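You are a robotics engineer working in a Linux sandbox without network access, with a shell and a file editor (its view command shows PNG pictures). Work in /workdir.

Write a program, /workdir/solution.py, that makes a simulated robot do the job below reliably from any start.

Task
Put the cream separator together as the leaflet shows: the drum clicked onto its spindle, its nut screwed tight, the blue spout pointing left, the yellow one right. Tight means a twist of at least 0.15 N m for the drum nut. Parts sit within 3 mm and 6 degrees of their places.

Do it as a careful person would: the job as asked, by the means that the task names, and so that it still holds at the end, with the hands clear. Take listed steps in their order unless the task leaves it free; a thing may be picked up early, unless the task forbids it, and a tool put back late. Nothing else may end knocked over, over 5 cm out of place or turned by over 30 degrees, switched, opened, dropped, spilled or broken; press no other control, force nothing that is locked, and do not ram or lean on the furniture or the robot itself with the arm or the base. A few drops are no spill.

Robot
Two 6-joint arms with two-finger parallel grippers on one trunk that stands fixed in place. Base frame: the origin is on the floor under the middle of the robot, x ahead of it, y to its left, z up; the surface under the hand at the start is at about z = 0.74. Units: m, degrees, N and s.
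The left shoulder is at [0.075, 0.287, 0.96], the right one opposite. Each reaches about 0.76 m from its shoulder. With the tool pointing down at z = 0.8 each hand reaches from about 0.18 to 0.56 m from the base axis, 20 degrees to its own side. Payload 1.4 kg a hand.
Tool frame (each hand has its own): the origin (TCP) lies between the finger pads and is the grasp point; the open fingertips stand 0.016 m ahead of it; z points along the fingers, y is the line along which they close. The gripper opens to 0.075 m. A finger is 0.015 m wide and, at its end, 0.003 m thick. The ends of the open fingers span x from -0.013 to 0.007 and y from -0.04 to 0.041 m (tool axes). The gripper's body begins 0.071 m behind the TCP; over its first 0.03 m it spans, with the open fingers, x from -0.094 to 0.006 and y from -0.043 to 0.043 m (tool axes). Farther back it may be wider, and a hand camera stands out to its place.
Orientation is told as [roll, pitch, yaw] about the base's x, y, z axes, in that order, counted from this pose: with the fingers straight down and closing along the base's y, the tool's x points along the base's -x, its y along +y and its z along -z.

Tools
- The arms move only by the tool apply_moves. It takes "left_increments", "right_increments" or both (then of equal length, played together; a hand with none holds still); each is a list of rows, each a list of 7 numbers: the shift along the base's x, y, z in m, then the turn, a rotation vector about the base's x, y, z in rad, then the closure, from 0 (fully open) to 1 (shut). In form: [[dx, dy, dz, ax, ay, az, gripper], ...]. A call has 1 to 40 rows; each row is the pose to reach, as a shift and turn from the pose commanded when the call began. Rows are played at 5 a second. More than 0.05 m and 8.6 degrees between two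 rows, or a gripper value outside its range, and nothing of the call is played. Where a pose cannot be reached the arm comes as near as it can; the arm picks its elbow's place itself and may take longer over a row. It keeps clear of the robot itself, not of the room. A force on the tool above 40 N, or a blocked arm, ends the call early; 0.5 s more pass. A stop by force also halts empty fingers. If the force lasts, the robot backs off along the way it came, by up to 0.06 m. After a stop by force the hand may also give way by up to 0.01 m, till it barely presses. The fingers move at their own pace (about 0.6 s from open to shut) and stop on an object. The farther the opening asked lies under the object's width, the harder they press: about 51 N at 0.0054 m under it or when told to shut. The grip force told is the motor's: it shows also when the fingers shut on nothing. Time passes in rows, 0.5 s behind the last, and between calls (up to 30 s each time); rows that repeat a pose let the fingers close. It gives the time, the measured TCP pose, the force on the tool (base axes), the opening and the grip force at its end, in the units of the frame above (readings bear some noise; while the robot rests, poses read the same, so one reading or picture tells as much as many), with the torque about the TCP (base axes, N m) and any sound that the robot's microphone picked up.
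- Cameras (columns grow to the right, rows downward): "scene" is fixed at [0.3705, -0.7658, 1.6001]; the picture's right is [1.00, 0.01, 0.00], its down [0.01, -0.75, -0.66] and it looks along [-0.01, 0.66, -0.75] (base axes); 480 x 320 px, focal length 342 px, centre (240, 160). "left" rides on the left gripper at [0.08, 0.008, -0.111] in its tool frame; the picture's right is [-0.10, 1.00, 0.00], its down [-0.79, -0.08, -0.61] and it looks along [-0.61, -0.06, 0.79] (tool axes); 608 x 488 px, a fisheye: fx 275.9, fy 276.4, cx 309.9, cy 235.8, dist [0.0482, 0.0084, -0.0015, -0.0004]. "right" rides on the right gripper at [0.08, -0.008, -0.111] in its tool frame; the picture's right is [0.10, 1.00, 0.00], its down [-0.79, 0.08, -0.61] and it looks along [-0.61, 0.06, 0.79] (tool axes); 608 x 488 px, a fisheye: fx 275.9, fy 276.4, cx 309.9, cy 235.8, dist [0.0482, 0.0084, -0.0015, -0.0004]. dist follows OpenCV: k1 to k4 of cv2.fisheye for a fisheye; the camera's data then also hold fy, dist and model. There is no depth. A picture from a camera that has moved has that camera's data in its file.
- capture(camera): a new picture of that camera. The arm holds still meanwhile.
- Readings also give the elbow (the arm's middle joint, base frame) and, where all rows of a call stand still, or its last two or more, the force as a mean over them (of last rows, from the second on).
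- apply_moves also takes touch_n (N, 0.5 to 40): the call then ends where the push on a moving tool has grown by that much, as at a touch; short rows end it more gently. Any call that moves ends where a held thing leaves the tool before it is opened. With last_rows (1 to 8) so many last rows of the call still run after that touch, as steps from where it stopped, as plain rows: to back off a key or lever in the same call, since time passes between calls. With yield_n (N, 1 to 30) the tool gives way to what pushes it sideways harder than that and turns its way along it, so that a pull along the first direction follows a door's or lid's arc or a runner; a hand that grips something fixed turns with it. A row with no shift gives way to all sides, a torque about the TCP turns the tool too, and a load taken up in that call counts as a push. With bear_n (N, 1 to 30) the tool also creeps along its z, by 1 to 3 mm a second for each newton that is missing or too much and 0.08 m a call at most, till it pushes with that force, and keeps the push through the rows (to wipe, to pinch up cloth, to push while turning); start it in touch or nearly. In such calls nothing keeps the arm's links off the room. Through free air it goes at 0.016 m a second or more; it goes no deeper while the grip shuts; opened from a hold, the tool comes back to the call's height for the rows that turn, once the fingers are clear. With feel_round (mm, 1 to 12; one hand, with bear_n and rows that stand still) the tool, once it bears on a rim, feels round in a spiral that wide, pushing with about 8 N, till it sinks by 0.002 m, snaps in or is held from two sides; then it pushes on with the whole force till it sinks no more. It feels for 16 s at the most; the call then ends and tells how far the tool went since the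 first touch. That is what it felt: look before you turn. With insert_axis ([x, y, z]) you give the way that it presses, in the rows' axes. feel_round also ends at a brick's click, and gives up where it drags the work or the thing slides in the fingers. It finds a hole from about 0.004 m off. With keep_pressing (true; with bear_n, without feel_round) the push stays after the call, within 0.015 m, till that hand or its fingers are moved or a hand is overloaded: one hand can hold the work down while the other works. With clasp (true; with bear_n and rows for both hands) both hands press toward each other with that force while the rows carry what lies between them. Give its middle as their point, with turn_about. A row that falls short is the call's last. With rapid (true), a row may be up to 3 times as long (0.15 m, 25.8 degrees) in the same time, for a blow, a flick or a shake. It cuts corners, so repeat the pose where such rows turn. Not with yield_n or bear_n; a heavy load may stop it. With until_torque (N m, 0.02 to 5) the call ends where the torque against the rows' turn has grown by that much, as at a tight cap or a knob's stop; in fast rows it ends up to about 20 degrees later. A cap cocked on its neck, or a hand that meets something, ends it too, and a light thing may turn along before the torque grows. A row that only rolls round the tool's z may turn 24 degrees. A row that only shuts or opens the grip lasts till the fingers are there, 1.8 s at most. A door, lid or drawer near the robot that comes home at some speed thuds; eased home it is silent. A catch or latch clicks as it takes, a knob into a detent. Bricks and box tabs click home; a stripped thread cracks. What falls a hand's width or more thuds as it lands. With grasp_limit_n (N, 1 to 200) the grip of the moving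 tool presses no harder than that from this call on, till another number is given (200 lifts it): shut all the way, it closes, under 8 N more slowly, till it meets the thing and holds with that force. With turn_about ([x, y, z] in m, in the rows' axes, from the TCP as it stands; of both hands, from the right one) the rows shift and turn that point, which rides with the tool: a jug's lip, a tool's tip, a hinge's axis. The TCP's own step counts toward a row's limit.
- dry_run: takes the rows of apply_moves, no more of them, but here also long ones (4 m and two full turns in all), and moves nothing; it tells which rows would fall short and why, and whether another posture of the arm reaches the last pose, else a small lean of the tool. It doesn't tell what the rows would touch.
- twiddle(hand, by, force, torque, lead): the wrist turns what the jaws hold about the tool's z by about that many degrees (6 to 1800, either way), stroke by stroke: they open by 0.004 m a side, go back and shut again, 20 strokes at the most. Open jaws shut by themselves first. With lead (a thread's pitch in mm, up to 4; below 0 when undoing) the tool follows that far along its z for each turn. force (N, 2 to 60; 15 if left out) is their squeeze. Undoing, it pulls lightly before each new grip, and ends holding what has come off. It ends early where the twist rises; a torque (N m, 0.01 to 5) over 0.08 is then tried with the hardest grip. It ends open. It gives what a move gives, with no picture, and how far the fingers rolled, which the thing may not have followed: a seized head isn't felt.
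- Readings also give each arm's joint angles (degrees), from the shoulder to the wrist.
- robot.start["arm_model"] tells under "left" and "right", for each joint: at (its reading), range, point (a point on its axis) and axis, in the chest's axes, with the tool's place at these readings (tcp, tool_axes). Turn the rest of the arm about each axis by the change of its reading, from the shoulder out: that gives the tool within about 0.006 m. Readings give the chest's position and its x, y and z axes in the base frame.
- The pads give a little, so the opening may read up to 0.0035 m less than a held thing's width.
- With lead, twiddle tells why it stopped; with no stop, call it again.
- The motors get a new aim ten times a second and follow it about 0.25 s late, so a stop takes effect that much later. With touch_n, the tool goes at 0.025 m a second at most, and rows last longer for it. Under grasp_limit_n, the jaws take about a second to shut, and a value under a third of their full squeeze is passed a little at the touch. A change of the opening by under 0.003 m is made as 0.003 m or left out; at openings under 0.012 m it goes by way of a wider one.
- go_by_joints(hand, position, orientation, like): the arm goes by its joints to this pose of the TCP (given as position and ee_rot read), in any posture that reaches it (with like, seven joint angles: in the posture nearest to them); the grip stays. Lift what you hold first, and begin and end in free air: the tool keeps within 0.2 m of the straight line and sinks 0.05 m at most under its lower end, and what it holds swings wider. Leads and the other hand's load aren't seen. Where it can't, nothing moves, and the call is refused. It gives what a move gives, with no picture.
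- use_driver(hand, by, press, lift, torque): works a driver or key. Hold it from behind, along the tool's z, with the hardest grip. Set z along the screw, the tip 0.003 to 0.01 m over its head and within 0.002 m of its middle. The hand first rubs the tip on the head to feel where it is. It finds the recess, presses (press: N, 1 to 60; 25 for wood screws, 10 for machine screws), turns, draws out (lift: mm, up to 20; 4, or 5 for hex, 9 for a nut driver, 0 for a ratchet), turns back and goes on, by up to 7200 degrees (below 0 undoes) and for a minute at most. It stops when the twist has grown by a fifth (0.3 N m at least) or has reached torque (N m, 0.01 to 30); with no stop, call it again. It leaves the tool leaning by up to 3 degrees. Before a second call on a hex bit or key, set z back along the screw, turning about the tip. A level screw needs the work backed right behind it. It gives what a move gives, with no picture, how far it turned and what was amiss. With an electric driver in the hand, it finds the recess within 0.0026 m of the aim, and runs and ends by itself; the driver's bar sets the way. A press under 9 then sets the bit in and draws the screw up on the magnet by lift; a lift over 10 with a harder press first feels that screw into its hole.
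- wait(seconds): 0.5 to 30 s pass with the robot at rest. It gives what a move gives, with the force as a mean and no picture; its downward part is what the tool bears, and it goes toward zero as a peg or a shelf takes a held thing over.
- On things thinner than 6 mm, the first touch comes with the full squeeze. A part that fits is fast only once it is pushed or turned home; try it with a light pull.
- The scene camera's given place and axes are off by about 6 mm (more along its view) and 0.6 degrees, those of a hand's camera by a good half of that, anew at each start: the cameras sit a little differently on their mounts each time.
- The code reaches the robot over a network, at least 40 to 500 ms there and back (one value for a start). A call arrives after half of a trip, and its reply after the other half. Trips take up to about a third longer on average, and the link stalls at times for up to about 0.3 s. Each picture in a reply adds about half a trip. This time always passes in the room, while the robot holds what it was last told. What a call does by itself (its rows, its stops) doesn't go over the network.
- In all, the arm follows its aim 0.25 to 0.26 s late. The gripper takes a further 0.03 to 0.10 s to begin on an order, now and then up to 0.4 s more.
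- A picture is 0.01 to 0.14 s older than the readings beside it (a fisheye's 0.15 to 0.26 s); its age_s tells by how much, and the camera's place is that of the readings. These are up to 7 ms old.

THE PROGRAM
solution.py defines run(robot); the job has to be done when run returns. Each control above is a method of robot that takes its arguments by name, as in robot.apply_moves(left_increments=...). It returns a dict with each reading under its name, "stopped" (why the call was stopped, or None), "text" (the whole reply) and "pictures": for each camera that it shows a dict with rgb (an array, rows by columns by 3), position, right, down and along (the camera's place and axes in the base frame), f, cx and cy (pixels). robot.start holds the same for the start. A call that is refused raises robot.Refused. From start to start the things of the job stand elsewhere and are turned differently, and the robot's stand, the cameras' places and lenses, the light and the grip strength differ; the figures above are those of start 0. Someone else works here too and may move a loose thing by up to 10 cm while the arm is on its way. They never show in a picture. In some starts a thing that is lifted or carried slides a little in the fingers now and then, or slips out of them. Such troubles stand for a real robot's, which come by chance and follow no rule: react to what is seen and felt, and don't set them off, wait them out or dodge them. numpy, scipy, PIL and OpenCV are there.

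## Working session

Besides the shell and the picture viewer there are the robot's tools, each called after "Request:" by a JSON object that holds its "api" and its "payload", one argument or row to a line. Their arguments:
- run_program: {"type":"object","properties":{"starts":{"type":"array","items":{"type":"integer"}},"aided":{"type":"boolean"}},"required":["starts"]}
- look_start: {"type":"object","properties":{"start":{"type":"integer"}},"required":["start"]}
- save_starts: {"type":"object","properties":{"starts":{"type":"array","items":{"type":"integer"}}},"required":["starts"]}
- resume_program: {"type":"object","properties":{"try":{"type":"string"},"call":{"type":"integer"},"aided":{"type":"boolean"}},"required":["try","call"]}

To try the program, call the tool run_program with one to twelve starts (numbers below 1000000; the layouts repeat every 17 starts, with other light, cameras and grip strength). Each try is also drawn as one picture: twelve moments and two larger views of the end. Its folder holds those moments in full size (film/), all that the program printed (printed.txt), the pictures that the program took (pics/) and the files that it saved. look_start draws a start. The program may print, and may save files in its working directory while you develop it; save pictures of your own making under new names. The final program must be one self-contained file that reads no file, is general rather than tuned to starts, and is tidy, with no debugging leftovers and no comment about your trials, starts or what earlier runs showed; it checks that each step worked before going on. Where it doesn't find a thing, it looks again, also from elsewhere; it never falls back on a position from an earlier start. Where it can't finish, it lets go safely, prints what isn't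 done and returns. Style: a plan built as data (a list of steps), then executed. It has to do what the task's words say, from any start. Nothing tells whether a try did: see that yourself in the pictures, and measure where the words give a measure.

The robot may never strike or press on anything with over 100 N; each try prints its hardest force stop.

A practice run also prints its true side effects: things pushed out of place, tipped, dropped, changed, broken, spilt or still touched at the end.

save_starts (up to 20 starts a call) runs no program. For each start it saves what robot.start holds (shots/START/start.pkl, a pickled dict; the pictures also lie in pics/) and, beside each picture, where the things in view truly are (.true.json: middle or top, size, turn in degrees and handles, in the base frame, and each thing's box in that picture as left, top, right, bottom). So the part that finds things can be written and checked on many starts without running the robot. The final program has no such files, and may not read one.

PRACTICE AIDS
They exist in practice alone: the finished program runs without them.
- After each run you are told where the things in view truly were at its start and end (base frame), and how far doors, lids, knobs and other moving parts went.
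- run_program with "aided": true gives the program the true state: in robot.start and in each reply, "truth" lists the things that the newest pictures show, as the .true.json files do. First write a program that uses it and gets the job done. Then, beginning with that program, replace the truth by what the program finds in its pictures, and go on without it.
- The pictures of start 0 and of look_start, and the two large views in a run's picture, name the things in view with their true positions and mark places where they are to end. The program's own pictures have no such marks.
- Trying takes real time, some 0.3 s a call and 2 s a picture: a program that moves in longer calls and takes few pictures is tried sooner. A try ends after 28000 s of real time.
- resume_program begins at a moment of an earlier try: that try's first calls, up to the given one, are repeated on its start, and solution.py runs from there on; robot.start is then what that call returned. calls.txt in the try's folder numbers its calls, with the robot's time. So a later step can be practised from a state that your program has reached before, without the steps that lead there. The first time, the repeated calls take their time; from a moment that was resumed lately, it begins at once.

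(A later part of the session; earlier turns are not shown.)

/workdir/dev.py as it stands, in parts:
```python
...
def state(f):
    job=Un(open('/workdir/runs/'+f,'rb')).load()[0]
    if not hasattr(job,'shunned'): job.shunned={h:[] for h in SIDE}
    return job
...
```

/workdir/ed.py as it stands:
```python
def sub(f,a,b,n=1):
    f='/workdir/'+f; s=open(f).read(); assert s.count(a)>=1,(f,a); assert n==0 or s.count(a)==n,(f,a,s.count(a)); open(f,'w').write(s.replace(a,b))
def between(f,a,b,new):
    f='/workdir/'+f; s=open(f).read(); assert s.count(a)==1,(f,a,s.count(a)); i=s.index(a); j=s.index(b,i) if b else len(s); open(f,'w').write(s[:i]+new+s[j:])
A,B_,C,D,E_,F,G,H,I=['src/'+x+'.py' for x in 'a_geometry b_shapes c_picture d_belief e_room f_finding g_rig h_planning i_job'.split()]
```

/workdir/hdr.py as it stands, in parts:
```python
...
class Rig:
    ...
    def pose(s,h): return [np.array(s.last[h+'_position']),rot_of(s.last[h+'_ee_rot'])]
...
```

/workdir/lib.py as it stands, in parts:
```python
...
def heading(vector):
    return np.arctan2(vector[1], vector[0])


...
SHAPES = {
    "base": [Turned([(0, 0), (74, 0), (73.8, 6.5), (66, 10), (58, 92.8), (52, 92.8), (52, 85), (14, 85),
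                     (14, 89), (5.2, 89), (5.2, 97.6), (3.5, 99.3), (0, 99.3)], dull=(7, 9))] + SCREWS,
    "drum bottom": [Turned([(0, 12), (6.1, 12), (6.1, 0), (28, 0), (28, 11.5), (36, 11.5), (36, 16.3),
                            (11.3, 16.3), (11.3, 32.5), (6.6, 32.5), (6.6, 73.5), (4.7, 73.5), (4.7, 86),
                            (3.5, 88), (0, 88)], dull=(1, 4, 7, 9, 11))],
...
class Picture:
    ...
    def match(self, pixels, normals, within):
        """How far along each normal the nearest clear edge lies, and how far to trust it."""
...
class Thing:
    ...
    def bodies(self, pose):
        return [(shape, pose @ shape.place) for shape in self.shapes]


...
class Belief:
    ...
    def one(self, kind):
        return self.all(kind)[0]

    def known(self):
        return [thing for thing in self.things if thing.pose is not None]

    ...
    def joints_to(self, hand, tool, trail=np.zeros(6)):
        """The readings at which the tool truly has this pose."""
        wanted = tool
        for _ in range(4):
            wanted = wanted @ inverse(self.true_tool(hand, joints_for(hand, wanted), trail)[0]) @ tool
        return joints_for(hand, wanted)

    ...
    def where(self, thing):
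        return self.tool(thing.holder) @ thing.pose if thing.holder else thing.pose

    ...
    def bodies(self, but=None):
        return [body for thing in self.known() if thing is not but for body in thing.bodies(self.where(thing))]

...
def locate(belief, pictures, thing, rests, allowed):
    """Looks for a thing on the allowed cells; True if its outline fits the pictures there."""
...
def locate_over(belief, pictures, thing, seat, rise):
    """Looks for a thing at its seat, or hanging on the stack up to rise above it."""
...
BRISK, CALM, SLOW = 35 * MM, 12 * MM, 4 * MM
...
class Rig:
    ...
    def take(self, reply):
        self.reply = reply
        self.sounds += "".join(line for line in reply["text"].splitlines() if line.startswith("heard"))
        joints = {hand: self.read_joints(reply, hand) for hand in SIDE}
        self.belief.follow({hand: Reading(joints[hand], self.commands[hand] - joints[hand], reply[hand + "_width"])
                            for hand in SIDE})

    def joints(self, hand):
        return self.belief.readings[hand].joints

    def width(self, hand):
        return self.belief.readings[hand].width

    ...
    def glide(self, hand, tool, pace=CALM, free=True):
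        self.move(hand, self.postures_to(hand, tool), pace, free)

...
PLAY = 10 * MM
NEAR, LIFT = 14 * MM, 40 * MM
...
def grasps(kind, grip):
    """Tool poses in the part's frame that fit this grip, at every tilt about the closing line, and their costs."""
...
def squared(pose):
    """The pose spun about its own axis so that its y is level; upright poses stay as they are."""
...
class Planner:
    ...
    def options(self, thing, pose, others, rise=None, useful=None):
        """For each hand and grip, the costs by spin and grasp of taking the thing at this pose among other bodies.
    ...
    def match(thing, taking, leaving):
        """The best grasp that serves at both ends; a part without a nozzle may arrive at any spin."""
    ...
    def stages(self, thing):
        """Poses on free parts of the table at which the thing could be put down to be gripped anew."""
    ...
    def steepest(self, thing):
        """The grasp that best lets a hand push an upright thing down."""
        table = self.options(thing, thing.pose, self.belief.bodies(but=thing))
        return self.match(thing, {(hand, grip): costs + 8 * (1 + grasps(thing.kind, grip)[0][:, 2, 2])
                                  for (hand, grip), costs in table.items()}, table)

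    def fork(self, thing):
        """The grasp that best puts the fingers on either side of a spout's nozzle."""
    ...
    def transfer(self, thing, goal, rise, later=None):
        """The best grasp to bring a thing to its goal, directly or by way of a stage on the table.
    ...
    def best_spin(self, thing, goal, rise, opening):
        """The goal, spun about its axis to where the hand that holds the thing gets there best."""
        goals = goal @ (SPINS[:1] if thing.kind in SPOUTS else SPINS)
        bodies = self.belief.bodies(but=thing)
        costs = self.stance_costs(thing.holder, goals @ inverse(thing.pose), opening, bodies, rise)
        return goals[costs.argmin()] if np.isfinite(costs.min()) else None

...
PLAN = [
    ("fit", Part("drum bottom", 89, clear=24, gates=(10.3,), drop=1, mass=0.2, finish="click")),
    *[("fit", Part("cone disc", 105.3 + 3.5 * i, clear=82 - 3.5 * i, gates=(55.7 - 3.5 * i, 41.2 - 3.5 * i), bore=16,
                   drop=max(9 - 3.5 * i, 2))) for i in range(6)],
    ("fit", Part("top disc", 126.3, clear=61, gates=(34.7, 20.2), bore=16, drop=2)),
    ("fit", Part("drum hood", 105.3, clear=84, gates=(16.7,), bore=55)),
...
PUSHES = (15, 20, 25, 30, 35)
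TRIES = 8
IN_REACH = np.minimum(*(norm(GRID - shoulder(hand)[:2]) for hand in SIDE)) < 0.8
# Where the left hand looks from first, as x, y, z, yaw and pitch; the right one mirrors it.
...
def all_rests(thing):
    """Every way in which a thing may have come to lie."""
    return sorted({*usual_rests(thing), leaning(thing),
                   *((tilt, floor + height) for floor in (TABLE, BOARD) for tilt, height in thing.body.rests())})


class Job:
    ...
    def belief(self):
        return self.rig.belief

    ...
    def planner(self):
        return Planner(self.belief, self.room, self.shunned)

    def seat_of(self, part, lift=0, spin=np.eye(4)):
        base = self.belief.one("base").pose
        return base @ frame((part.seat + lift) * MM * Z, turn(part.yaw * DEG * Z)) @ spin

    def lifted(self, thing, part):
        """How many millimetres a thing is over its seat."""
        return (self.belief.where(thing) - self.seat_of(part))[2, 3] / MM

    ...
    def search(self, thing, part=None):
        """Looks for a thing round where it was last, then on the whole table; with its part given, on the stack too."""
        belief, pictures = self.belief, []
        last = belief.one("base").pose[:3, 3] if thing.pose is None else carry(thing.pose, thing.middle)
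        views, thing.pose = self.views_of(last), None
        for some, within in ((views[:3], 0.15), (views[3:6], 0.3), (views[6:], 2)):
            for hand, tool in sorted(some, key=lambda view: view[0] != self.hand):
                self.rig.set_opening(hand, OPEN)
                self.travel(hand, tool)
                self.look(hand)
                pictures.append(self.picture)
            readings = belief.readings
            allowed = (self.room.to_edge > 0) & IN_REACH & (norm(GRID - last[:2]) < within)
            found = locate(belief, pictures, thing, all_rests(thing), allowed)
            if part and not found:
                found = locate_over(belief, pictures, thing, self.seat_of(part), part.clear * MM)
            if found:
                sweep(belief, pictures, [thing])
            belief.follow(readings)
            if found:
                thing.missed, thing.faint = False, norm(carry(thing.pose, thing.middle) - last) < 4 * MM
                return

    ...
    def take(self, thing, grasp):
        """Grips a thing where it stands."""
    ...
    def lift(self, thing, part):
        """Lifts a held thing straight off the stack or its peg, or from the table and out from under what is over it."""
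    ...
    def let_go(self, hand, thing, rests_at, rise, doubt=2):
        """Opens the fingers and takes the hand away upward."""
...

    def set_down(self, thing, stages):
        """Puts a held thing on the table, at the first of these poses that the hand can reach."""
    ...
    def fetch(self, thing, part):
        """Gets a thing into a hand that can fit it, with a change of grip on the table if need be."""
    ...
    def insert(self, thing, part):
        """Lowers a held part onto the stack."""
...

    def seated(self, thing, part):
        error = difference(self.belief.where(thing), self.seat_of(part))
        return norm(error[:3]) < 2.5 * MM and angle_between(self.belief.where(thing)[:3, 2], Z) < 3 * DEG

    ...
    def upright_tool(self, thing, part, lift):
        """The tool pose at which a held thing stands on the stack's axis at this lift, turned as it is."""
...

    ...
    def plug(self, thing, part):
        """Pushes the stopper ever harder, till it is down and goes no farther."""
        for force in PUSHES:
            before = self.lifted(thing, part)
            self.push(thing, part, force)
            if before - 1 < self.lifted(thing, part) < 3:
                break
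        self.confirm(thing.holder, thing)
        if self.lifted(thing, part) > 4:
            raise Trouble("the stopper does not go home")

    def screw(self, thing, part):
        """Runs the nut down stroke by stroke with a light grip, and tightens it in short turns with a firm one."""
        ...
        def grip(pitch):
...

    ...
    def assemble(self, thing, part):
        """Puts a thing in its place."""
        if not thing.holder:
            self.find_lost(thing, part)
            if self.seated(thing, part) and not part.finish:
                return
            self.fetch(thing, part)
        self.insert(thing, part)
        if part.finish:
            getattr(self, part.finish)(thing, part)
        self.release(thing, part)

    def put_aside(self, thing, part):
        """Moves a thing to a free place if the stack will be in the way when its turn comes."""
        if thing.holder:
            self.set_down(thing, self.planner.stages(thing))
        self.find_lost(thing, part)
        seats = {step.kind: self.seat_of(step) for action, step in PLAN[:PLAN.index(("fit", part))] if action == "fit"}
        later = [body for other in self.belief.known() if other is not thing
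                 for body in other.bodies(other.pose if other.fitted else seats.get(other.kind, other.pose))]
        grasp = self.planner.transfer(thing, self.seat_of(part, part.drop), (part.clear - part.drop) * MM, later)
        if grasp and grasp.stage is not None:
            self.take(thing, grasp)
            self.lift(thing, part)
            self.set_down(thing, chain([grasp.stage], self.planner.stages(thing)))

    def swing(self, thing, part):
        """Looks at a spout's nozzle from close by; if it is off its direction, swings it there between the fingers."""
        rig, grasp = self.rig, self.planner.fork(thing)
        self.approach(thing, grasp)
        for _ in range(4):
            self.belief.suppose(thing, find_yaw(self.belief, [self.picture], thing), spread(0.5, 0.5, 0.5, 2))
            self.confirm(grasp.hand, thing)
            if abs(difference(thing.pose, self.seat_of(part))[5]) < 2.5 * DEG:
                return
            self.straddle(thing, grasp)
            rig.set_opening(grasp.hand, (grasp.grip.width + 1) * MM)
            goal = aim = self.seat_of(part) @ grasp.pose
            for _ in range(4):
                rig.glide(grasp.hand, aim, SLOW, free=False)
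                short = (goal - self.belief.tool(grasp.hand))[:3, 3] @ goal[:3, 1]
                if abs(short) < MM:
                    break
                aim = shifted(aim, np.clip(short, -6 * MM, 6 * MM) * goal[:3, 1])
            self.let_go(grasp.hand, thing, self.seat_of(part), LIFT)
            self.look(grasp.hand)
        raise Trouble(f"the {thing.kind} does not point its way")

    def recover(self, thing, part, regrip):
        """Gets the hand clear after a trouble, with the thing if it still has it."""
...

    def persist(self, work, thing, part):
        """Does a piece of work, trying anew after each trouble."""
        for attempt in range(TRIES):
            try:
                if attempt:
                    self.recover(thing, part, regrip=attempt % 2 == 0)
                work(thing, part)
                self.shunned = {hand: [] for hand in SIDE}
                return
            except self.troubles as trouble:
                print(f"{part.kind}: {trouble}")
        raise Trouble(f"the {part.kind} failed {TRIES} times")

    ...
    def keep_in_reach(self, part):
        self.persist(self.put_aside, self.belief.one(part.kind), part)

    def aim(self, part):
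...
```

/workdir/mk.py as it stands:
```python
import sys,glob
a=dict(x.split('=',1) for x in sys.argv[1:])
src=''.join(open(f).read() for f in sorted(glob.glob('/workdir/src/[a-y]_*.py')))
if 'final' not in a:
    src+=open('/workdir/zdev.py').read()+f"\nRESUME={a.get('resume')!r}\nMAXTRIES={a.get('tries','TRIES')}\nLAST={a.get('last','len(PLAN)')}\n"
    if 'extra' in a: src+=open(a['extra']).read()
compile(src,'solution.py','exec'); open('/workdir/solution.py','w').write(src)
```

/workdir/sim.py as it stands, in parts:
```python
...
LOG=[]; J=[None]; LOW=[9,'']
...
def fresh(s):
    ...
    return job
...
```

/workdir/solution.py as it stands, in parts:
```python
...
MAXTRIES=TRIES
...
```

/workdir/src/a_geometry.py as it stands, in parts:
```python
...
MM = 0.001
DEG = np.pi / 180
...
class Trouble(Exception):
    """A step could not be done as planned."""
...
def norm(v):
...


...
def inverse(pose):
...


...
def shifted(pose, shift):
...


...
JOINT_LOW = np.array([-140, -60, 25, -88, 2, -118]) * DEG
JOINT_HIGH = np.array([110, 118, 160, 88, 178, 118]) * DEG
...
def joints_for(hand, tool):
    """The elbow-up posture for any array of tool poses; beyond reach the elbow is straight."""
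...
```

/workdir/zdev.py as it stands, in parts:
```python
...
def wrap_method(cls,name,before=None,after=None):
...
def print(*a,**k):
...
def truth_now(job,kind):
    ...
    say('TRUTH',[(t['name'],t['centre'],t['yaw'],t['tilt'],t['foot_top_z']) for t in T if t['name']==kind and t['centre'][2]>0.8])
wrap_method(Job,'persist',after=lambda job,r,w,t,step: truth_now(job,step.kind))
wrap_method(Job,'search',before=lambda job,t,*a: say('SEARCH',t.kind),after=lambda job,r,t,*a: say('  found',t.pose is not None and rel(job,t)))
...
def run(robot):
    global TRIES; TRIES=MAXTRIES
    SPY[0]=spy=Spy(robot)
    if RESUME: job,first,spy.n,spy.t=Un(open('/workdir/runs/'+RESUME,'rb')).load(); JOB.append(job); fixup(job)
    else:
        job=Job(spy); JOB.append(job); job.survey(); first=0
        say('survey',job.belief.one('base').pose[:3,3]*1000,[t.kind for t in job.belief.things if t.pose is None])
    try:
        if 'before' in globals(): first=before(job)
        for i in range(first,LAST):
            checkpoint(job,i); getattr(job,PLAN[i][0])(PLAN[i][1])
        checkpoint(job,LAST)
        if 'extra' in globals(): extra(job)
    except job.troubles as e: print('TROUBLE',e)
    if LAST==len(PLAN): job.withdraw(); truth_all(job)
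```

```bash
cd /workdir && cat > e1.py <<'EOF'
from ed import *
sub(I,'''    def seated(self, thing, part):
''','''    def engaged(self, thing, part):
        """Whether a part is so far into its thread or plug hole that it must not be pulled up again."""
        return part.finish in ("screw", "plug") and self.on_stack(thing) and self.lifted(thing, part) < 11.5

    def seated(self, thing, part):
''')
sub(I,'''            self.fetch(thing, part)
        self.insert(thing, part)
        if part.finish:
''','''            if self.engaged(thing, part):
                self.take(thing, self.planner.steepest(thing))
            else:
                self.fetch(thing, part)
        if not self.engaged(thing, part):
            self.insert(thing, part)
        if part.finish:
''')
sub(I,'''        if thing.holder:
            self.lift(thing, part)
            if regrip:
''','''        if thing.holder and self.engaged(thing, part):
            self.let_go(hand, thing, self.belief.where(thing), LIFT)
        elif thing.holder:
            self.lift(thing, part)
            if regrip:
''')
sub(I,'''            raise Trouble("the stopper does not go home")
''','''            raise Trouble("the stopper does not go home")
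        self.rig.glide(thing.holder, self.upright_tool(thing, part, self.lifted(thing, part) - 1), SLOW, free=False)
''')
sub(I,'''            found = locate(belief, pictures, thing, all_rests(thing), allowed)
            if part and not found:
                found = locate_over(belief, pictures, thing, self.seat_of(part), part.clear * MM)
            if found:
''','''            finders = [partial(locate, belief, pictures, thing, all_rests(thing), allowed)]
            if part:
                on_stack = partial(locate_over, belief, pictures, thing, self.seat_of(part), part.clear * MM)
                finders.insert(0 if norm(last - self.seat_of(part)[:3, 3]) < 0.1 else 1, on_stack)
            if found := any(finder() for finder in finders):
''')
sub(I,'''        rig, grasp = self.rig, self.planner.fork(thing)
''','''        rig, grasp = self.rig, self.planner.fork(thing)
        allowed = (4 if self.belief.one("milk tank").fitted else 2.5) * DEG
''')
sub(I,"[5]) < 2.5 * DEG:","[5]) < allowed:")
sub(I,'''        self.persist(self.put_aside, self.belief.one(part.kind), part)
''','''        thing = self.belief.one(part.kind)
        try:
            self.persist(self.put_aside, thing, part, tries=3)
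        except Trouble:
            self.recover(thing, part, regrip=True)
''')
sub(I,'''    def persist(self, work, thing, part):
        """Does a piece of work, trying anew after each trouble."""
        for attempt in range(TRIES):
''','''    def persist(self, work, thing, part, tries=8):
        """Does a piece of work, trying anew after each trouble."""
        for attempt in range(tries):
''')
sub(I,'failed {TRIES} times','failed {tries} times')
sub(I,'TRIES = 8\n','')
sub('zdev.py',"    global TRIES; TRIES=MAXTRIES\n","    if MAXTRIES: Job.persist.__closure__[[c.cell_contents for c in Job.persist.__closure__].index(PERSIST)].cell_contents.__defaults__=(MAXTRIES,)\n")
sub('zdev.py',"wrap_method(Job,'persist',after=lambda job,r,w,t,step: truth_now(job,step.kind))","PERSIST=Job.persist\nwrap_method(Job,'persist',after=lambda job,r,w,t,step,**k: truth_now(job,step.kind))")
sub('zdev.py',"Job.persist.__closure__[[c.cell_contents for c in Job.persist.__closure__].index(PERSIST)].cell_contents.__defaults__","PERSIST.__defaults__")
sub('mk.py',"a.get('tries','TRIES')","a.get('tries',0)")
EOF
python3 e1.py; sed -n 1,25p src/a_geometry.py; sleep 420; cat o1.txt o2.txt
```

```text
"""Assembles the cream separator.

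The two hand cameras fit the outlines of the parts. One Kalman filter holds the places of the
parts together with the errors of the arms, so every picture also improves the arms' aim. The job
is a list of steps; each is planned against a collision model, carried out, and then checked.
"""
from contextlib import suppress
from copy import deepcopy
from dataclasses import dataclass
from functools import lru_cache
from itertools import chain

import cv2
import numpy as np
from scipy.spatial.transform import Rotation

MM = 0.001
DEG = np.pi / 180
X, Y, Z = np.eye(3)
TABLE = 0.74
STAND_EDGE = np.array([0.164, 0, 0.86])
STAND_THICKNESS = 0.06
SIDE = {"left": 1, "right": -1}
OTHER = {"left": "right", "right": "left"}
RANDOM = np.random.default_rng(0)
0 bott:r2.4,l0.3 disc:r0.5 disc:r0.9 disc:r1.2 disc:r0.2 disc:r0.3 disc:r0.3 top:r0.3 hood:l0.1 nut:r0.5 skim:l0.2 crea:l0.5 skim:l0.1 crea:l0.1 cham:l0.6 floa:l1.7 tank:l0.8 stop:r0.9 skim:l0.4 crea:r0.6 | 63s rows2421 looks118
1 bott:l0.5 disc:l0.4 disc:r0.5 disc:r0.4 disc:r0.4 disc:r0.5 disc:r0.4 top:r0.5 hood:l0.0 nut:r0.8 skim:l0.2 crea:l0.7 skim:l0.1 crea:r0.1 cham:l0.6 floa:l0.9 tank:l1.1 stop:r0.9 skim:l0.7 crea:r0.6 | 56s rows2309 looks115
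2 bott:r0.5 disc:r0.6 disc:r0.3 disc:r0.6 disc:r0.1 disc:r0.1 disc:r0.1 top:r0.1 hood:r0.1 nut:r0.3 skim:l0.2 crea:l0.4 skim:l0.2 crea:r0.0 cham:l0.6 floa:l3.2[-3 go/travel] tank:l0.8 stop:r0.5 skim:l0.5 crea:r0.6 | 78s rows2269 looks115
3 bott:r4.3S,r2.4,l0.3(10s) disc:r0.5 disc:r0.6 disc:r0.3 disc:r0.4 disc:r0.2 disc:r0.2 top:r0.2 hood:l0.4 nut:r0.3 skim:l0.3 crea:l0.2 skim:l0.1 crea:r0.1 cham:l0.6 floa:l0.5 tank:l0.8 stop:r0.5 skim:l0.7 crea:r0.5 | 67s rows2508 looks123
4 bott:l4.5S,r2.4,l0.3(10s) disc:r0.5 disc:r0.3 disc:r0.6 disc:r0.4 disc:r0.2 disc:r0.2 top:r0.2 hood:l0.0 nut:r0.3 skim:l0.3 crea:l0.2 skim:l0.2 crea:l0.1 cham:l0.6 floa:l2.1 tank:l1.1 stop:r0.5 skim:l0.6 crea:r0.5 | 64s rows2544 looks123
5 bott:l3.1,r0.3 disc:r0.2 disc:r0.2 disc:r0.1 disc:r0.1 disc:r0.1 disc:r0.2 top:r0.1 hood:r0.0 nut:r0.3 skim:l0.2 crea:l0.7 skim:l0.2 crea:r0.1 cham:l0.6 floa:r0.5 tank:l1.1 stop:r0.5 skim:l0.5 crea:r0.6 | 61s rows2396 looks118
9 bott:r5.3S,r3.2,l0.3(10s) disc:r0.8 disc:r0.2 disc:r0.8 disc:r0.7 disc:r0.2 disc:r0.2 top:r0.2 hood:l0.6 nut:r0.3 floa:r4.0S(8s) skim:l1.0,HELD-4lift crea:l0.5 skim:l0.1 crea:l0.1 cham:l0.6 floa:r0.7 tank:l0.8 stop:r0.5 skim:l0.8 crea:r0.6 | 77s rows2660 looks128
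10 bott:r5.9S,HELD-1go,!drum bottom: the right arm can't reach,LIMIT-11lift2,HELD-1lift,!drum bottom: the drum bottom can't be fitted as it is held,LIMIT-11go2,HELD-2go,FAILED(9s) | 9s rows195 looks14
11 bott:l3.5,r0.3 disc:r0.1 disc:r0.1 disc:r0.1 disc:r0.1 disc:r0.1 disc:r0.2 top:r0.1 hood:r0.0 nut:r0.3 skim:l0.7 crea:l0.9 skim:r0.1 crea:r0.1 cham:l0.6 floa:r1.0 tank:l0.8 stop:r0.5 skim:l0.5 crea:r0.5 | 64s rows2447 looks118
12 bott:l3.9,l0.3 disc:r1.2 disc:r1.2 disc:r0.3 disc:r0.4 disc:r1.0 disc:r0.4 top:r0.2 hood:l0.2 nut:r0.3 skim:l0.2 crea:l0.4 skim:l0.1 crea:l0.0 cham:l0.6 floa:l2.4 tank:l0.8 stop:r0.6 skim:l0.6 crea:r0.3 | 70s rows2400 looks118
13 bott:l0.5 disc:l0.5 disc:r0.6 disc:l0.4 disc:r0.4 disc:r0.5 disc:r0.4 top:r0.5 hood:l0.0 nut:l1.4 skim:l0.2 crea:l0.6 skim:l0.2 crea:r0.0 cham:l1.3 floa:l0.6 tank:l1.2 stop:r0.9 skim:l0.6 crea:r0.3 | 60s rows2339 looks115
14 bott:r5.1S,r2.6,l0.3(11s) disc:r0.8 disc:r0.5 disc:r0.3 disc:r0.7 disc:r0.2 disc:r0.2 top:r0.2 hood:l0.3 nut:r0.3 skim:l0.6 crea:l0.2 skim:l0.1 crea:r0.0 cham:l0.6 floa:l0.5 tank:l0.8 stop:r0.5 skim:l0.5 crea:r0.5 | 68s rows2533 looks123
15 bott:r4.5S,r2.3,l0.3(9s) disc:r0.8 disc:r0.3 disc:r0.3 disc:r0.4 disc:r0.2 disc:r0.2 top:r0.2 hood:l0.0 nut:l0.5 skim:l0.4 crea:l0.5 skim:l0.2 crea:l0.1 cham:l0.6 floa:l1.4 tank:l1.8 stop:r0.5 skim:l0.6 crea:r0.5 | 64s rows2516 looks123
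```

```bash
cd /workdir && grep -n "engaged\|partial\|tries" src/*.py zdev.py mk.py | head -30; cat o1.txt o2.txt | tail -n 20 | cut -c1-330 | grep -E "^(6|7|8|16) "; cat t37.py; cat dev.py
```

```text
src/c_picture.py:152:    tries = 1.3 * RANDOM.normal(size=(int(np.clip(150 * spreads[-1] * spreads[-2] ** 0.5, 400, 6000)), 6))
src/c_picture.py:153:    tries[0] = 0
src/c_picture.py:157:        places = pixels + (tries @ follow.reshape(-1, 6).T).reshape(len(tries), -1, 2)
src/c_picture.py:158:        merit = picture.edge_score(places, normals, blur).mean(1) - 0.003 * np.sum(tries**2, axis=1)
src/c_picture.py:159:        best = tries[np.argsort(-merit)[:8 * blur + 4]]
src/c_picture.py:161:        tries = np.vstack([best, np.repeat(best, 30, 0) + step @ axes.T])
src/f_finding.py:108:    """The belief that fits the green base best, of several tries with the pictures in different orders."""
src/f_finding.py:120:    tries = []
src/f_finding.py:126:        tries.append((fit - 0.02 * strain, attempt))
src/f_finding.py:127:    merit, belief = max(tries, key=lambda pair: pair[0])
src/i_job.py:209:            finders = [partial(locate, belief, pictures, thing, all_rests(thing), allowed)]
src/i_job.py:211:                on_stack = partial(locate_over, belief, pictures, thing, self.seat_of(part), part.clear * MM)
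src/i_job.py:395:    def engaged(self, thing, part):
src/i_job.py:489:            if self.engaged(thing, part):
src/i_job.py:493:        if not self.engaged(thing, part):
src/i_job.py:542:        if thing.holder and self.engaged(thing, part):
src/i_job.py:554:    def persist(self, work, thing, part, tries=8):
src/i_job.py:556:        for attempt in range(tries):
src/i_job.py:565:        raise Trouble(f"the {part.kind} failed {tries} times")
src/i_job.py:577:            self.persist(self.put_aside, thing, part, tries=3)
mk.py:5:    src+=open('/workdir/zdev.py').read()+f"\nRESUME={a.get('resume')!r}\nMAXTRIES={a.get('tries',0)}\nLAST={a.get('last','len(PLAN)')}\n"
6 bott:l0.5 disc:r0.3 disc:r0.5 disc:r0.5 disc:r0.2 disc:r0.2 disc:r0.2 top:r0.2 hood:l0.2 nut:l0.4 floa:l2.4S(13s) skim:l0.3 crea:l1.2 skim:l0.1 crea:l0.1 cham:l0.6 floa:l0.5 tank:l1.2 stop:r0.5 skim:l0.6 crea:r0.5 | 70s rows2328 looks120
7 bott:r3.8,HELD1lift,l0.3 disc:r1.0 disc:r1.0 disc:r1.1 disc:r0.3 disc:r0.4 disc:r0.4 top:r0.2 hood:r0.0 nut:r0.3 skim:l0.4 crea:l0.6 skim:l0.2 crea:l0.1 cham:l0.6 floa:l1.0[-1 pass_gate/insert] tank:l0.8 stop:r0.6 skim:l0.4 crea:r0.3 | 64s rows2366 looks118
8 bott:r4.9S,r2.4,r1.4(10s) disc:r0.4 disc:r0.4 disc:r0.4 disc:r0.4 disc:r0.4 disc:r0.4 top:r0.4 hood:r0.2 nut:r0.7 skim:l0.5 crea:l0.5 skim:l0.2 crea:r0.5 cham:l1.0 floa:r0.9 tank:l1.5 stop:r0.8 skim:l1.0 crea:r0.8 | 53s rows2409 looks123
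16 bott:r2.5,l0.3 disc:r0.7 disc:r0.8 disc:r0.8 disc:l0.2 disc:r0.4 disc:r0.5 top:l0.3 hood:l0.1 nut:r0.9 skim:l0.1 crea:l0.4 skim:l0.2 crea:l0.1 cham:l0.6 floa:l0.5 tank:l0.8 stop:r0.9 skim:l0.5 crea:r0.3 | 65s rows2497 looks118
from sim import *
job=state('041_start10/state00.pkl'); B=job.belief; P=job.planner; t=B.one('drum bottom'); print(t.pose)
for h in SIDE:
    q=joints_for(h,frame([0.24,0,0.78],pointing(-60*DEG*SIDE[h],0))); print(h,difference(tool_at(h,B.read_as(h,q)),tool_at(h,q))*([1000]*3+[57]*3), (B.read_as(h,q)-B.joints_to(h,tool_at(h,q)))/DEG, B.errors[h][FOOT]*1000)
for play in (0,):
  tab=P.options(t,squared(t.pose),B.bodies(but=t))
  for (h,g),c in tab.items():
    loc,own=grasps(t.kind,g); print(play,h,g.width,np.isfinite(c).sum())
    for k in np.argsort(c,axis=None)[:3]:
        s,w=np.unravel_index(k,c.shape); T=squared(t.pose)@SPINS[s]@loc[w]
        if np.isfinite(c[s,w]): print('   ',round(c[s,w],1),s,round(np.arctan2(loc[w][2,0],-loc[w][2,2])/-DEG),T[:3,3]*1000,joints_for(h,T)/DEG)
import glob,pickle,json,time,sys
import types
src=''.join(open(f).read() for f in sorted(glob.glob('/workdir/src/[a-y]_*.py')))
import os
if open('/workdir/lib.py').read()!=src:
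    open(f'/workdir/lib.{os.getpid()}','w').write(src); os.replace(f'/workdir/lib.{os.getpid()}','/workdir/lib.py')
from lib import *
import lib
from mont import mont
np.set_printoptions(suppress=True,linewidth=200,precision=2)
def pose_of(r,h): return frame(r[h+'_position'],Rotation.from_euler('xyz',r[h+'_ee_rot'],degrees=True).as_matrix()@DOWN)
def old_pics(f):
    L=pickle.load(open(f,'rb')); out=[]; cmd={}
    for e in L:
        cmd[e['h']]=joints_for(e['h'],frame(*e['cmd']))
        if e['kind']=='cap':
            rd={}
            for h in SIDE:
                q=joints_for(h,pose_of(e['r'],h)); rd[h]=Reading(q,cmd.get(h,q)-q,e['r'][h+'_width'])
            out.append(Picture(e['pic'],e['h'],rd))
    return out
def truth(s):
    tr={}
    for c in ['scene','left','right']:
        for t in json.load(open(f'/workdir/shots/{s%17}/pics/000_{c}.true.json'))['things']: tr[(t['name'],tuple(t['centre']))]=t
    return [t for t in tr.values() if t['name'] in SHAPES]
def true_pose(t):
    p=np.array([*t['centre'][:2],t['foot_top_z'][0]]); R=turn(t['yaw']*DEG*Z)
    if 'spout' in t['name']: p-=0.039*R[:,0]
    return frame(p,R)
def draw(B,pic,scale=2,things=None,rot=True):
    im=cv2.resize(np.ascontiguousarray(pic.rgb[:370,:,::-1]),None,fx=scale,fy=scale,interpolation=cv2.INTER_CUBIC)
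    for t in things or B.known():
        for u,v in pic.project(B.visible_edges(pic,t,B.where(t))[0]): cv2.circle(im,(int(round((u+.5)*scale-.5)),int(round((v+.5)*scale-.5))),0 if scale<3 else 1,(255,0,255),-1)
    return cv2.rotate(im,cv2.ROTATE_180) if rot else im
KINDS=['base','drum bottom']+['cone disc']*6+['top disc','drum hood','drum nut','skim spout','cream spout','float chamber','milk float','milk tank','tank stopper']
def zoomed(B,p,target,half,W=480,things=None,up=Z,marks=True):
    o=p.eye; a=target-o; D=norm(a); a=a/D; r=unit(np.cross(a,up)); d=np.cross(a,r); f=W/2/(half/D)
    u,v=np.meshgrid(np.arange(W)-W/2,np.arange(W)-W/2)
    m=p.project(o+(a+u[...,None]/f*r+v[...,None]/f*d)).astype(np.float32)
    im=cv2.remap(np.ascontiguousarray(p.rgb[...,::-1]),m[...,0],m[...,1],cv2.INTER_LANCZOS4)
    for t in (things or B.known()) if marks else []:
        c=B.visible_edges(p,t,B.where(t))[0]-o
        for x,y,z in zip(c@r,c@d,c@a):
            if z>0: cv2.circle(im,(int(round(x/z*f+W/2)),int(round(y/z*f+W/2))),1,(255,0,255),-1)
    return im

def load(f):
    x=pickle.load(open(f,'rb'))
    for t in (x[0] if isinstance(x,tuple) else x).things: t.shapes=SHAPES[t.kind]; t.body=t.shapes[0]
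    return x
def ALLSH(): return [x for v in SHAPES.values() for x in v if x is not NOZZLE_TIP]+[PEG,COLLAR,HOLDER,COLUMN,TRUNK,NOZZLE_TIP]
class Un(pickle.Unpickler):
    def persistent_load(s,i): return None if i=='robot' else ALLSH()[i[1]]
    def find_class(s,m,n):
        if n=='eval': return lambda x: getattr(lib,x)
        return super().find_class(m,n)
def state(f):
    job=Un(open('/workdir/runs/'+f,'rb')).load()[0]
    if not hasattr(job,'shunned'): job.shunned={h:[] for h in SIDE}
    return job
def logged(f):
    """Belief and Picture rebuilt from a logged look; the arm's errors are frozen."""
    d=pickle.load(open(f,'rb')); h=d['hand']; B=Belief([k for k,_,_ in d['things']])
    B.covariance*=0; B.errors={x:np.zeros(36) for x in SIDE}
    q=joints_for(h,d['tool']); B.readings={x:Reading(q,np.zeros(6),d['width']) for x in SIDE}
    B.errors[h][SEAT]=difference(inverse(d['tool'])@d['pose'],MOUNT[h])
    for t,(k,pose,holder) in zip(B.things,d['things']): t.pose=pose
    p=Picture(dict(rgb=cv2.imdecode(d['jpg'],1)[...,::-1],f=d['focal'][0],fy=d['focal'][1],cx=d['centre'][0]+.5,cy=d['centre'][1]+.5,dist=d['bend'][:4][::-1]),h,B.readings)
    B.attend(p); return B,p
def try_shapes(kind,files,profiles,dev=(1.5,1.5,2,1)):
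    L=[logged(f) for f in files]; P0=[B.one(kind).pose for B,p in L]
    for name,shape in profiles.items():
        qs=[]
        for (B,p),pose in zip(L,P0):
            t=B.one(kind); t.body=shape; t.shapes=[shape]+t.shapes[1:]; B.suppose(t,pose,spread(*dev)); qs.append(B.see(p,t,9) or 0)
        print(name,np.round(np.mean(qs),3),np.round(qs,2))
```

```bash
cd /workdir && export OMP_NUM_THREADS=1 OPENBLAS_NUM_THREADS=1 && python3 - <<'EOF'
from ed import *
sub(A,"from functools import lru_cache","from functools import lru_cache, partial")
EOF
cat > t38.py <<'EOF'
from sim import *
import traceback
job=fresh(10) if len(sys.argv)<2 else state(sys.argv[1]); J[0]=job; job.troubles=(Trouble,)
B=job.belief; t=B.one('drum bottom'); part=PLAN[0][1]
for x in B.things: x.shapes=SHAPES[x.kind]
g=job.planner.transfer(t,job.seat_of(part,part.drop),(part.clear-part.drop)*MM)
print(g.cost,g.hand,g.grip,'\n',t.pose,'\n',g.stage,'\n',t.pose@g.pose,joints_for(g.hand,t.pose@g.pose)/DEG)
try:
    job.take(t,g); job.lift(t,part); print(LOG)
    st=job.planner.best_spin(t,g.stage,LIFT,job.rig.width(g.hand)+PLAY); print(st)
    for l in (40,6,0,-2): print(l,joints_for(g.hand,shifted(st,l*MM*Z)@inverse(t.pose))/DEG, B.joints_to(g.hand,shifted(st,l*MM*Z)@inverse(t.pose))/DEG)
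    job.set_down(t,[g.stage]); print(LOG)
except Trouble: traceback.print_exc(); print(LOG, job.rig.joints(g.hand)/DEG)
print(JOINT_LOW/DEG,JOINT_HIGH/DEG)
EOF
python3 t38.py; sed -n 95,192p src/a_geometry.py
```

```text
6.214296938454872 left Grip(radius=21, heights=(8.2,), width=16.3, opening=32, cost=0.6, flange=True) 
 [[ 0.06 -0.65  0.76  0.21]
 [-0.66  0.55  0.52 -0.02]
 [-0.75 -0.53 -0.39  0.78]
 [ 0.    0.    0.    1.  ]] 
 [[ 0.29 -0.71 -0.65  0.41]
 [-0.29 -0.71  0.65 -0.52]
 [-0.91  0.   -0.41  0.78]
 [ 0.    0.    0.    1.  ]] 
 [[-0.5   0.76 -0.42  0.23]
 [ 0.85  0.52 -0.08 -0.02]
 [ 0.16 -0.39 -0.91  0.8 ]
 [ 0.    0.    0.    1.  ]] [52.75 48.73 82.18 61.06 67.85 -7.18]
['l6.2S']
None
def blend(start, to, share):
    return nudged(start, share * difference(to, start), start[:3, 3])


def twists(centre, axes=np.eye(3)):
    """Shifts along the axes and turns about them through centre, as twists at the origin."""
    return np.block([[axes, np.cross(centre, axes.T).T], [np.zeros((3, 3)), axes]])


def heading(vector):
    return np.arctan2(vector[1], vector[0])


# ---------------------------------------------------------------- the arms' geometry

DOWN = np.diag([-1.0, 1.0, -1.0])
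JOINT_LOW = np.array([-140, -60, 25, -88, 2, -118]) * DEG
JOINT_HIGH = np.array([110, 118, 160, 88, 178, 118]) * DEG
WRIST_TO_TOOL = np.array([0.044, 0, 0.1663])
OPEN = 0.075


def shoulder(hand):
    return np.array([0.06, 0.3 * SIDE[hand], 0.96])


def pointing(yaw, pitch, roll=0.0):
    """The tool turned to yaw, its fingers leaning forward from straight down by pitch."""
    return turn(yaw * Z) @ turn(-pitch * Y) @ turn(roll * X) @ DOWN


def about(axis, angles):
    """Rotations about a coordinate axis, one for each angle."""
    i, j = (axis + 1) % 3, (axis + 2) % 3
    rotation = np.zeros(np.shape(angles) + (3, 3))
    rotation[..., axis, axis] = 1
    rotation[..., i, i] = rotation[..., j, j] = np.cos(angles)
    rotation[..., j, i] = np.sin(angles)
    rotation[..., i, j] = -np.sin(angles)
    return rotation


def linkage(hand, joints):
    """Tool poses, points on the joint axes and the axes, for any array of postures."""
    s = SIDE[hand]
    links = [((0, 0, 0), 2, -s, 0), ((0.02, 0, 0), 1, 1, 0), ((0, 0, 0.264), 1, 1, 0),
             ((-0.06, 0, 0.245), 1, 1, 0), ((0, 0, 0.074), 0, -s, np.pi / 2), ((0, 0, 0), 2, -s, 0)]
    point, rotation, points, axes = shoulder(hand), about(2, 0 * joints[..., 0]), [], []
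    for i, (offset, axis, sense, zero) in enumerate(links):
        point = point + rotation @ offset
        points.append(point)
        axes.append(sense * rotation[..., axis])
        rotation = rotation @ about(axis, sense * (joints[..., i] - zero))
    tool = np.zeros(joints.shape[:-1] + (4, 4))
    tool[..., :3, :3], tool[..., :3, 3], tool[..., 3, 3] = rotation, point + rotation @ WRIST_TO_TOOL, 1
    return tool, np.stack(points, -2), np.stack(axes, -2)


def tool_at(hand, joints):
    return linkage(hand, joints)[0]


def joints_for(hand, tool):
    """The elbow-up posture for any array of tool poses; beyond reach the elbow is straight."""
    s, rotation = SIDE[hand], tool[..., :3, :3]
    wrist = tool[..., :3, 3] - rotation @ WRIST_TO_TOOL - shoulder(hand)
    yaw = np.arctan2(wrist[..., 1], wrist[..., 0])
    local = about(2, -yaw) @ rotation
    pitch = np.arctan2(local[..., 0, 2], local[..., 2, 2]) % (2 * np.pi)
    lean = -np.arcsin(np.clip(local[..., 1, 2], -1, 1))
    local = about(0, -lean) @ about(1, -pitch) @ local
    roll = np.arctan2(local[..., 1, 0], local[..., 0, 0])
    out = norm(wrist[..., :2]) - 0.02 - 0.074 * np.sin(pitch)
    up = wrist[..., 2] - 0.074 * np.cos(pitch)
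    upper, lower = 0.264, np.hypot(0.245, 0.06)
    bend = np.arccos(np.clip((out**2 + up**2 - upper**2 - lower**2) / (2 * upper * lower), -1, 1))
    lift = np.arctan2(out, up) - np.arctan2(lower * np.sin(bend), upper + lower * np.cos(bend))
    elbow = bend + np.arctan2(0.06, 0.245)
    return np.stack([-s * yaw, lift, elbow, pitch - lift - elbow, np.pi / 2 - s * lean, -s * roll], -1)


def point_slopes(hand, joints, point):
    """How a point that rides with the tool moves with each joint."""
    _, points, axes = linkage(hand, joints)
    return np.cross(axes, point - points).T


def joint_room(joints):
    return np.minimum(joints - JOINT_LOW, JOINT_HIGH - joints).min(-1)


def weight_torques(tool, points, axes):
    """The torque that the arm's own weight puts on each joint."""
    middles = [(points[1] + points[2]) / 2, (points[2] + points[3]) / 2, points[3], points[4],
               points[4] + 0.07 * tool[:3, 2]]
    masses = np.triu(np.tile([0, 1.2, 0.9, 0.4, 0.4, 0.6], (6, 1)))[:, 1:]
    levers = np.einsum("jm,jmk->jk", masses, np.array(middles)[None] - points[:, None])
    return np.sum(axes * np.cross(levers, -9.81 * Z), axis=1)Traceback (most recent call last):
  File "/workdir/t38.py", line 11, in <module>
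    for l in (40,6,0,-2): print(l,joints_for(g.hand,shifted(st,l*MM*Z)@inverse(t.pose))/DEG, B.joints_to(g.hand,shifted(st,l*MM*Z)@inverse(t.pose))/DEG)
                                                    ~~~~~~~^^^^^^^^^^^
  File "/workdir/lib.py", line 82, in shifted
    return frame(pose[:3, 3] + shift, pose[:3, :3])
                 ~~~~^^^^^^^
TypeError: 'NoneType' object is not subscriptable
```

```bash
cd /workdir && export OMP_NUM_THREADS=1 OPENBLAS_NUM_THREADS=1 && cat > t39.py <<'EOF'
from sim import *
job=fresh(10) if len(sys.argv)<2 else state(sys.argv[1]); J[0]=job; job.troubles=(Trouble,)
B=job.belief; t=B.one('drum bottom'); part=PLAN[0][1]; P=job.planner
for x in B.things: x.shapes=SHAPES[x.kind]
print([(x.kind.split()[-1],tuple((x.pose[:2,3]*1000).astype(int))) for x in B.known()])
now=B.bodies(but=t); start=squared(t.pose)
here,leaving=P.options(t,start,now),P.options(t,job.seat_of(part,1),now,0.023)
print({(h,g.width):round(float((c+grasps(t.kind,g)[1]).min()),1) for (h,g),c in here.items()})
for st in P.stages(t):
    first=P.match(t,here,P.options(t,st,now,LIFT,here)); second=P.match(t,P.options(t,st,now,useful=leaving),leaving)
    if first and second: print((st[:3,3]*1000).astype(int),round(heading(st[:3,2])/DEG),first and (first.hand[0],round(first.cost,1),first.grip.width),second and (second.hand[0],round(second.cost,1),second.grip.width))
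EOF
python3 t39.py; cat src/e_room.py
```

```text
[('base', (np.int64(357), np.int64(27))), ('bottom', (np.int64(209), np.int64(-22))), ('disc', (np.int64(216), np.int64(-381))), ('disc', (np.int64(198), np.int64(-206))), ('disc', (np.int64(286), np.int64(-197))), ('disc', (np.int64(207), np.int64(-293))), ('disc', (np.int64(304), np.int64(-372))), ('disc', (np.int64(295), np.int64(-285))), ('disc', (np.int64(374), np.int64(-188))), ('hood', (np.int64(248), np.int64(117))), ('nut', (np.int64(547), np.int64(-45))), ('spout', (np.int64(254), np.int64(273))), ('spout', (np.int64(417), np.int64(232))), ('chamber', (np.int64(290), np.int64(503))), ('float', (np.int64(560), np.int64(18))), ('tank', (np.int64(650), np.int64(278))), ('stopper', (np.int64(392), np.int64(-363)))]
{('left', 13.2): inf, ('left', 56): inf, ('left', 16.3): 1.0, ('right', 13.2): inf, ('right', 56): inf, ('right', 16.3): 1.2}
[432 408 779] -90 ('r', np.float64(3.5), 16.3) ('l', np.float64(4.8), 13.2)
[ 412 -524  779] 135 ('l', np.float64(4.0), 16.3) ('r', np.float64(3.8), 13.2)
[ 384 -536  779] 90 ('l', np.float64(4.1), 16.3) ('r', np.float64(3.9), 13.2)
[ 355 -467  779] -45 ('l', np.float64(4.4), 16.3) ('r', np.float64(6.4), 13.2)
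[ 343 -495  779] 0 ('l', np.float64(4.2), 16.3) ('r', np.float64(4.0), 13.2)
[444 468 779] -135 ('r', np.float64(4.1), 16.3) ('l', np.float64(3.6), 13.2)
[375 440 779] 0 ('r', np.float64(4.0), 16.3) ('l', np.float64(5.8), 13.2)
[387 468 779] -45 ('r', np.float64(4.4), 16.3) ('l', np.float64(3.3), 13.2)
[416 480 779] -90 ('r', np.float64(3.7), 16.3) ('l', np.float64(3.7), 13.2)
[ 480 -216  779] 90 ('l', np.float64(2.9), 16.3) ('r', np.float64(2.9), 13.2)
[ 451 -204  779] 45 ('l', np.float64(2.9), 16.3) ('l', np.float64(4.0), 13.2)
[ 508 -204  779] 135 ('l', np.float64(2.9), 16.3) ('r', np.float64(2.9), 13.2)
[ 439 -175  779] 0 ('l', np.float64(3.0), 16.3) ('l', np.float64(7.4), 13.2)
[ 364 -588  779] 135 ('l', np.float64(4.4), 16.3) ('r', np.float64(3.6), 13.2)
[ 459 -276  779] 45 ('l', np.float64(3.0), 16.3) ('l', np.float64(4.5), 13.2)
[ 447 -247  779] 0 ('l', np.float64(3.1), 16.3) ('l', np.float64(7.2), 13.2)
[ 488 -288  779] 90 ('l', np.float64(3.0), 16.3) ('r', np.float64(2.8), 13.2)
[ 516 -276  779] 135 ('l', np.float64(3.0), 16.3) ('r', np.float64(3.3), 13.2)
[472 -55 779] -90 ('r', np.float64(4.5), 16.3) ('r', np.float64(2.9), 13.2)
[ 443 -124  779] 45 ('l', np.float64(2.8), 16.3) ('l', np.float64(3.9), 13.2)
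[ 472 -136  779] 90 ('l', np.float64(2.8), 16.3) ('l', np.float64(3.2), 13.2)


# ---------------------------------------------------------------- the room

BOARD = TABLE + 12 * MM
PEG_SEAT = TABLE + 22 * MM
CELL = 8 * MM
GRID = np.stack(np.meshgrid(np.arange(0.12, 0.9, CELL), np.arange(-0.68, 0.8, CELL), indexing="ij"), -1)
PEG, COLLAR, HOLDER, COLUMN, TRUNK = rod(7, 31), rod(16, 12), rod(12, 30), rod(65, 270), rod(50, 600)
ON_PEGS = ("cone disc", "top disc")


def level(height):
    """The grid's points at one height."""
    return np.dstack([GRID, np.full(GRID.shape[:2], height)]).reshape(-1, 3)


def grid_cells(points):
    cells = np.clip((points[..., :2] - GRID[0, 0]) / CELL + 0.5, 0, np.array(GRID.shape[:2]) - 1).astype(int)
    return cells[..., 0], cells[..., 1]


def distance_map(taken):
    return CELL * (cv2.distanceTransform((~taken).astype(np.uint8), cv2.DIST_L2, 5) - 0.5)


def block_gap(beside, above):
    return np.where((beside > 0) & (above > 0), np.hypot(beside, above), np.maximum(beside, above))


def stand_gap(points):
    over = points[..., 2] - STAND_EDGE[2]
    return block_gap(points[..., 0] - STAND_EDGE[0], np.maximum(over, -STAND_THICKNESS - over))


def in_sight(picture, points, bodies):
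    """Which points neither the gripper nor these bodies hide."""
    seen = picture.shows(points)
    rays, ranges = unit(points - picture.eye), norm(points - picture.eye)
    for shape, pose in bodies:
        middle = carry(pose, shape.height / 2 * Z) - picture.eye
        near = seen & (middle @ middle - (rays @ middle) ** 2 < shape.reach**2) & (ranges > norm(middle) - shape.reach)
        if near.any():
            seen[near] = ~shape.hides(carry(inverse(pose), points[near]), carry(inverse(pose), picture.eye))
    return seen


def in_plain_view(belief, picture, thing):
    """Whether so much of a thing should show, from so near, that it can't be overlooked."""
    pose = belief.where(thing)
    points = carry(pose, thing.body.skin(thing.body.reach / 3))
    return norm(pose[:3, 3] - picture.eye) < 0.45 and in_sight(picture, points, belief.bodies(but=thing)).mean() > 0.6


def hue_votes(belief, pictures, points, hue, bodies):
    """For each point, how well the pictures in which these bodies don't hide it agree on this hue."""
    total, count = np.zeros(len(points)), np.full(len(points), 0.5)
    for picture in pictures:
        seen = in_sight(picture, points, bodies)
        total += seen * belief.hue_score(picture, picture.project(points), hue)
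        count += seen
    return total / count


class Room:
    """All that is in the arms' way besides the parts: table, peg board, leaflet and the robot's stand."""

    def __init__(self):
        self.to_edge = self.to_tall = np.ones(GRID.shape[:2])
        self.board = None
        self.fixtures = [(COLUMN, frame([*shoulder(hand)[:2], TABLE])) for hand in SIDE] + [(TRUNK, frame([-0.04, 0, TABLE]))]

    def map_table(self, belief, pictures):
        """The table is the hull of its wood; wide pale patches at its back are things that stand there."""
        def patches(hue, size):
            cells = hue_votes(belief, pictures, level(TABLE), hue, belief.bodies()).reshape(GRID.shape[:2]) > 0.45
            brush = cv2.getStructuringElement(cv2.MORPH_ELLIPSE, (size, size))
            wide = cv2.morphologyEx(cells.astype(np.uint8), cv2.MORPH_OPEN, brush)
            return cells & (cv2.dilate(wide, np.ones((5, 5))) > 0)

        outlines, _ = cv2.findContours(patches("brown", 3).astype(np.uint8), cv2.RETR_EXTERNAL, cv2.CHAIN_APPROX_SIMPLE)
        table = cv2.fillConvexPoly(np.zeros(GRID.shape[:2], np.uint8), cv2.convexHull(max(outlines, key=cv2.contourArea)), 1)
        self.to_edge = distance_map(table == 0)
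        self.to_tall = distance_map(patches("pale", 11) & (GRID[..., 0] > 0.52))

    def map_board(self, belief):
        """The board lies under the things that stand on its pegs and in its holder."""
        standing = [thing for thing in belief.known() if thing.kind in ON_PEGS + ("tank stopper",)
                    and thing.pose[2, 2] > 0.95 and thing.pose[2, 3] > BOARD - 4 * MM]
        if len(standing) < 4:
            raise Trouble("the peg board was not found")
        middle, size, yaw = cv2.minAreaRect(np.array([thing.pose[:2, 3] for thing in standing], np.float32))
        self.board = frame([*middle, BOARD], turn(yaw * DEG * Z)), np.array(size) / 2 + 44 * MM
        for thing in standing:
            shapes = (PEG, COLLAR) if thing.kind in ON_PEGS else (HOLDER,)
            self.fixtures += [(shape, frame([*thing.pose[:2, 3], BOARD])) for shape in shapes]

    def beside_board(self, points):
        pose, half = self.board
        return (np.abs((points - pose[:3, 3]) @ pose[:3, :2]) - half).max(-1)

    def gap(self, points, bodies):
        """How far each point is from the room and these bodies. What is tall leans back as a leaflet does."""
        height = points[:, 2] - TABLE
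        gap = np.minimum(height, stand_gap(points))
        gap = np.minimum(gap, block_gap(self.to_tall[grid_cells(points - 0.22 * height[:, None] * X)], height - 0.36))
        if self.board:
            gap = np.minimum(gap, block_gap(self.beside_board(points), points[:, 2] - BOARD))
        across = np.ascontiguousarray(points[:, 1])
        for shape, pose in self.fixtures + bodies:
            middle = carry(pose, shape.height / 2 * Z)
            near = np.flatnonzero(np.abs(across - middle[1]) < shape.reach + AROUND)
            near = near[norm(points[near] - middle) < shape.reach + AROUND]
            gap[near] = np.minimum(gap[near], shape.gap(carry(inverse(pose), points[near])))
        return gap
```

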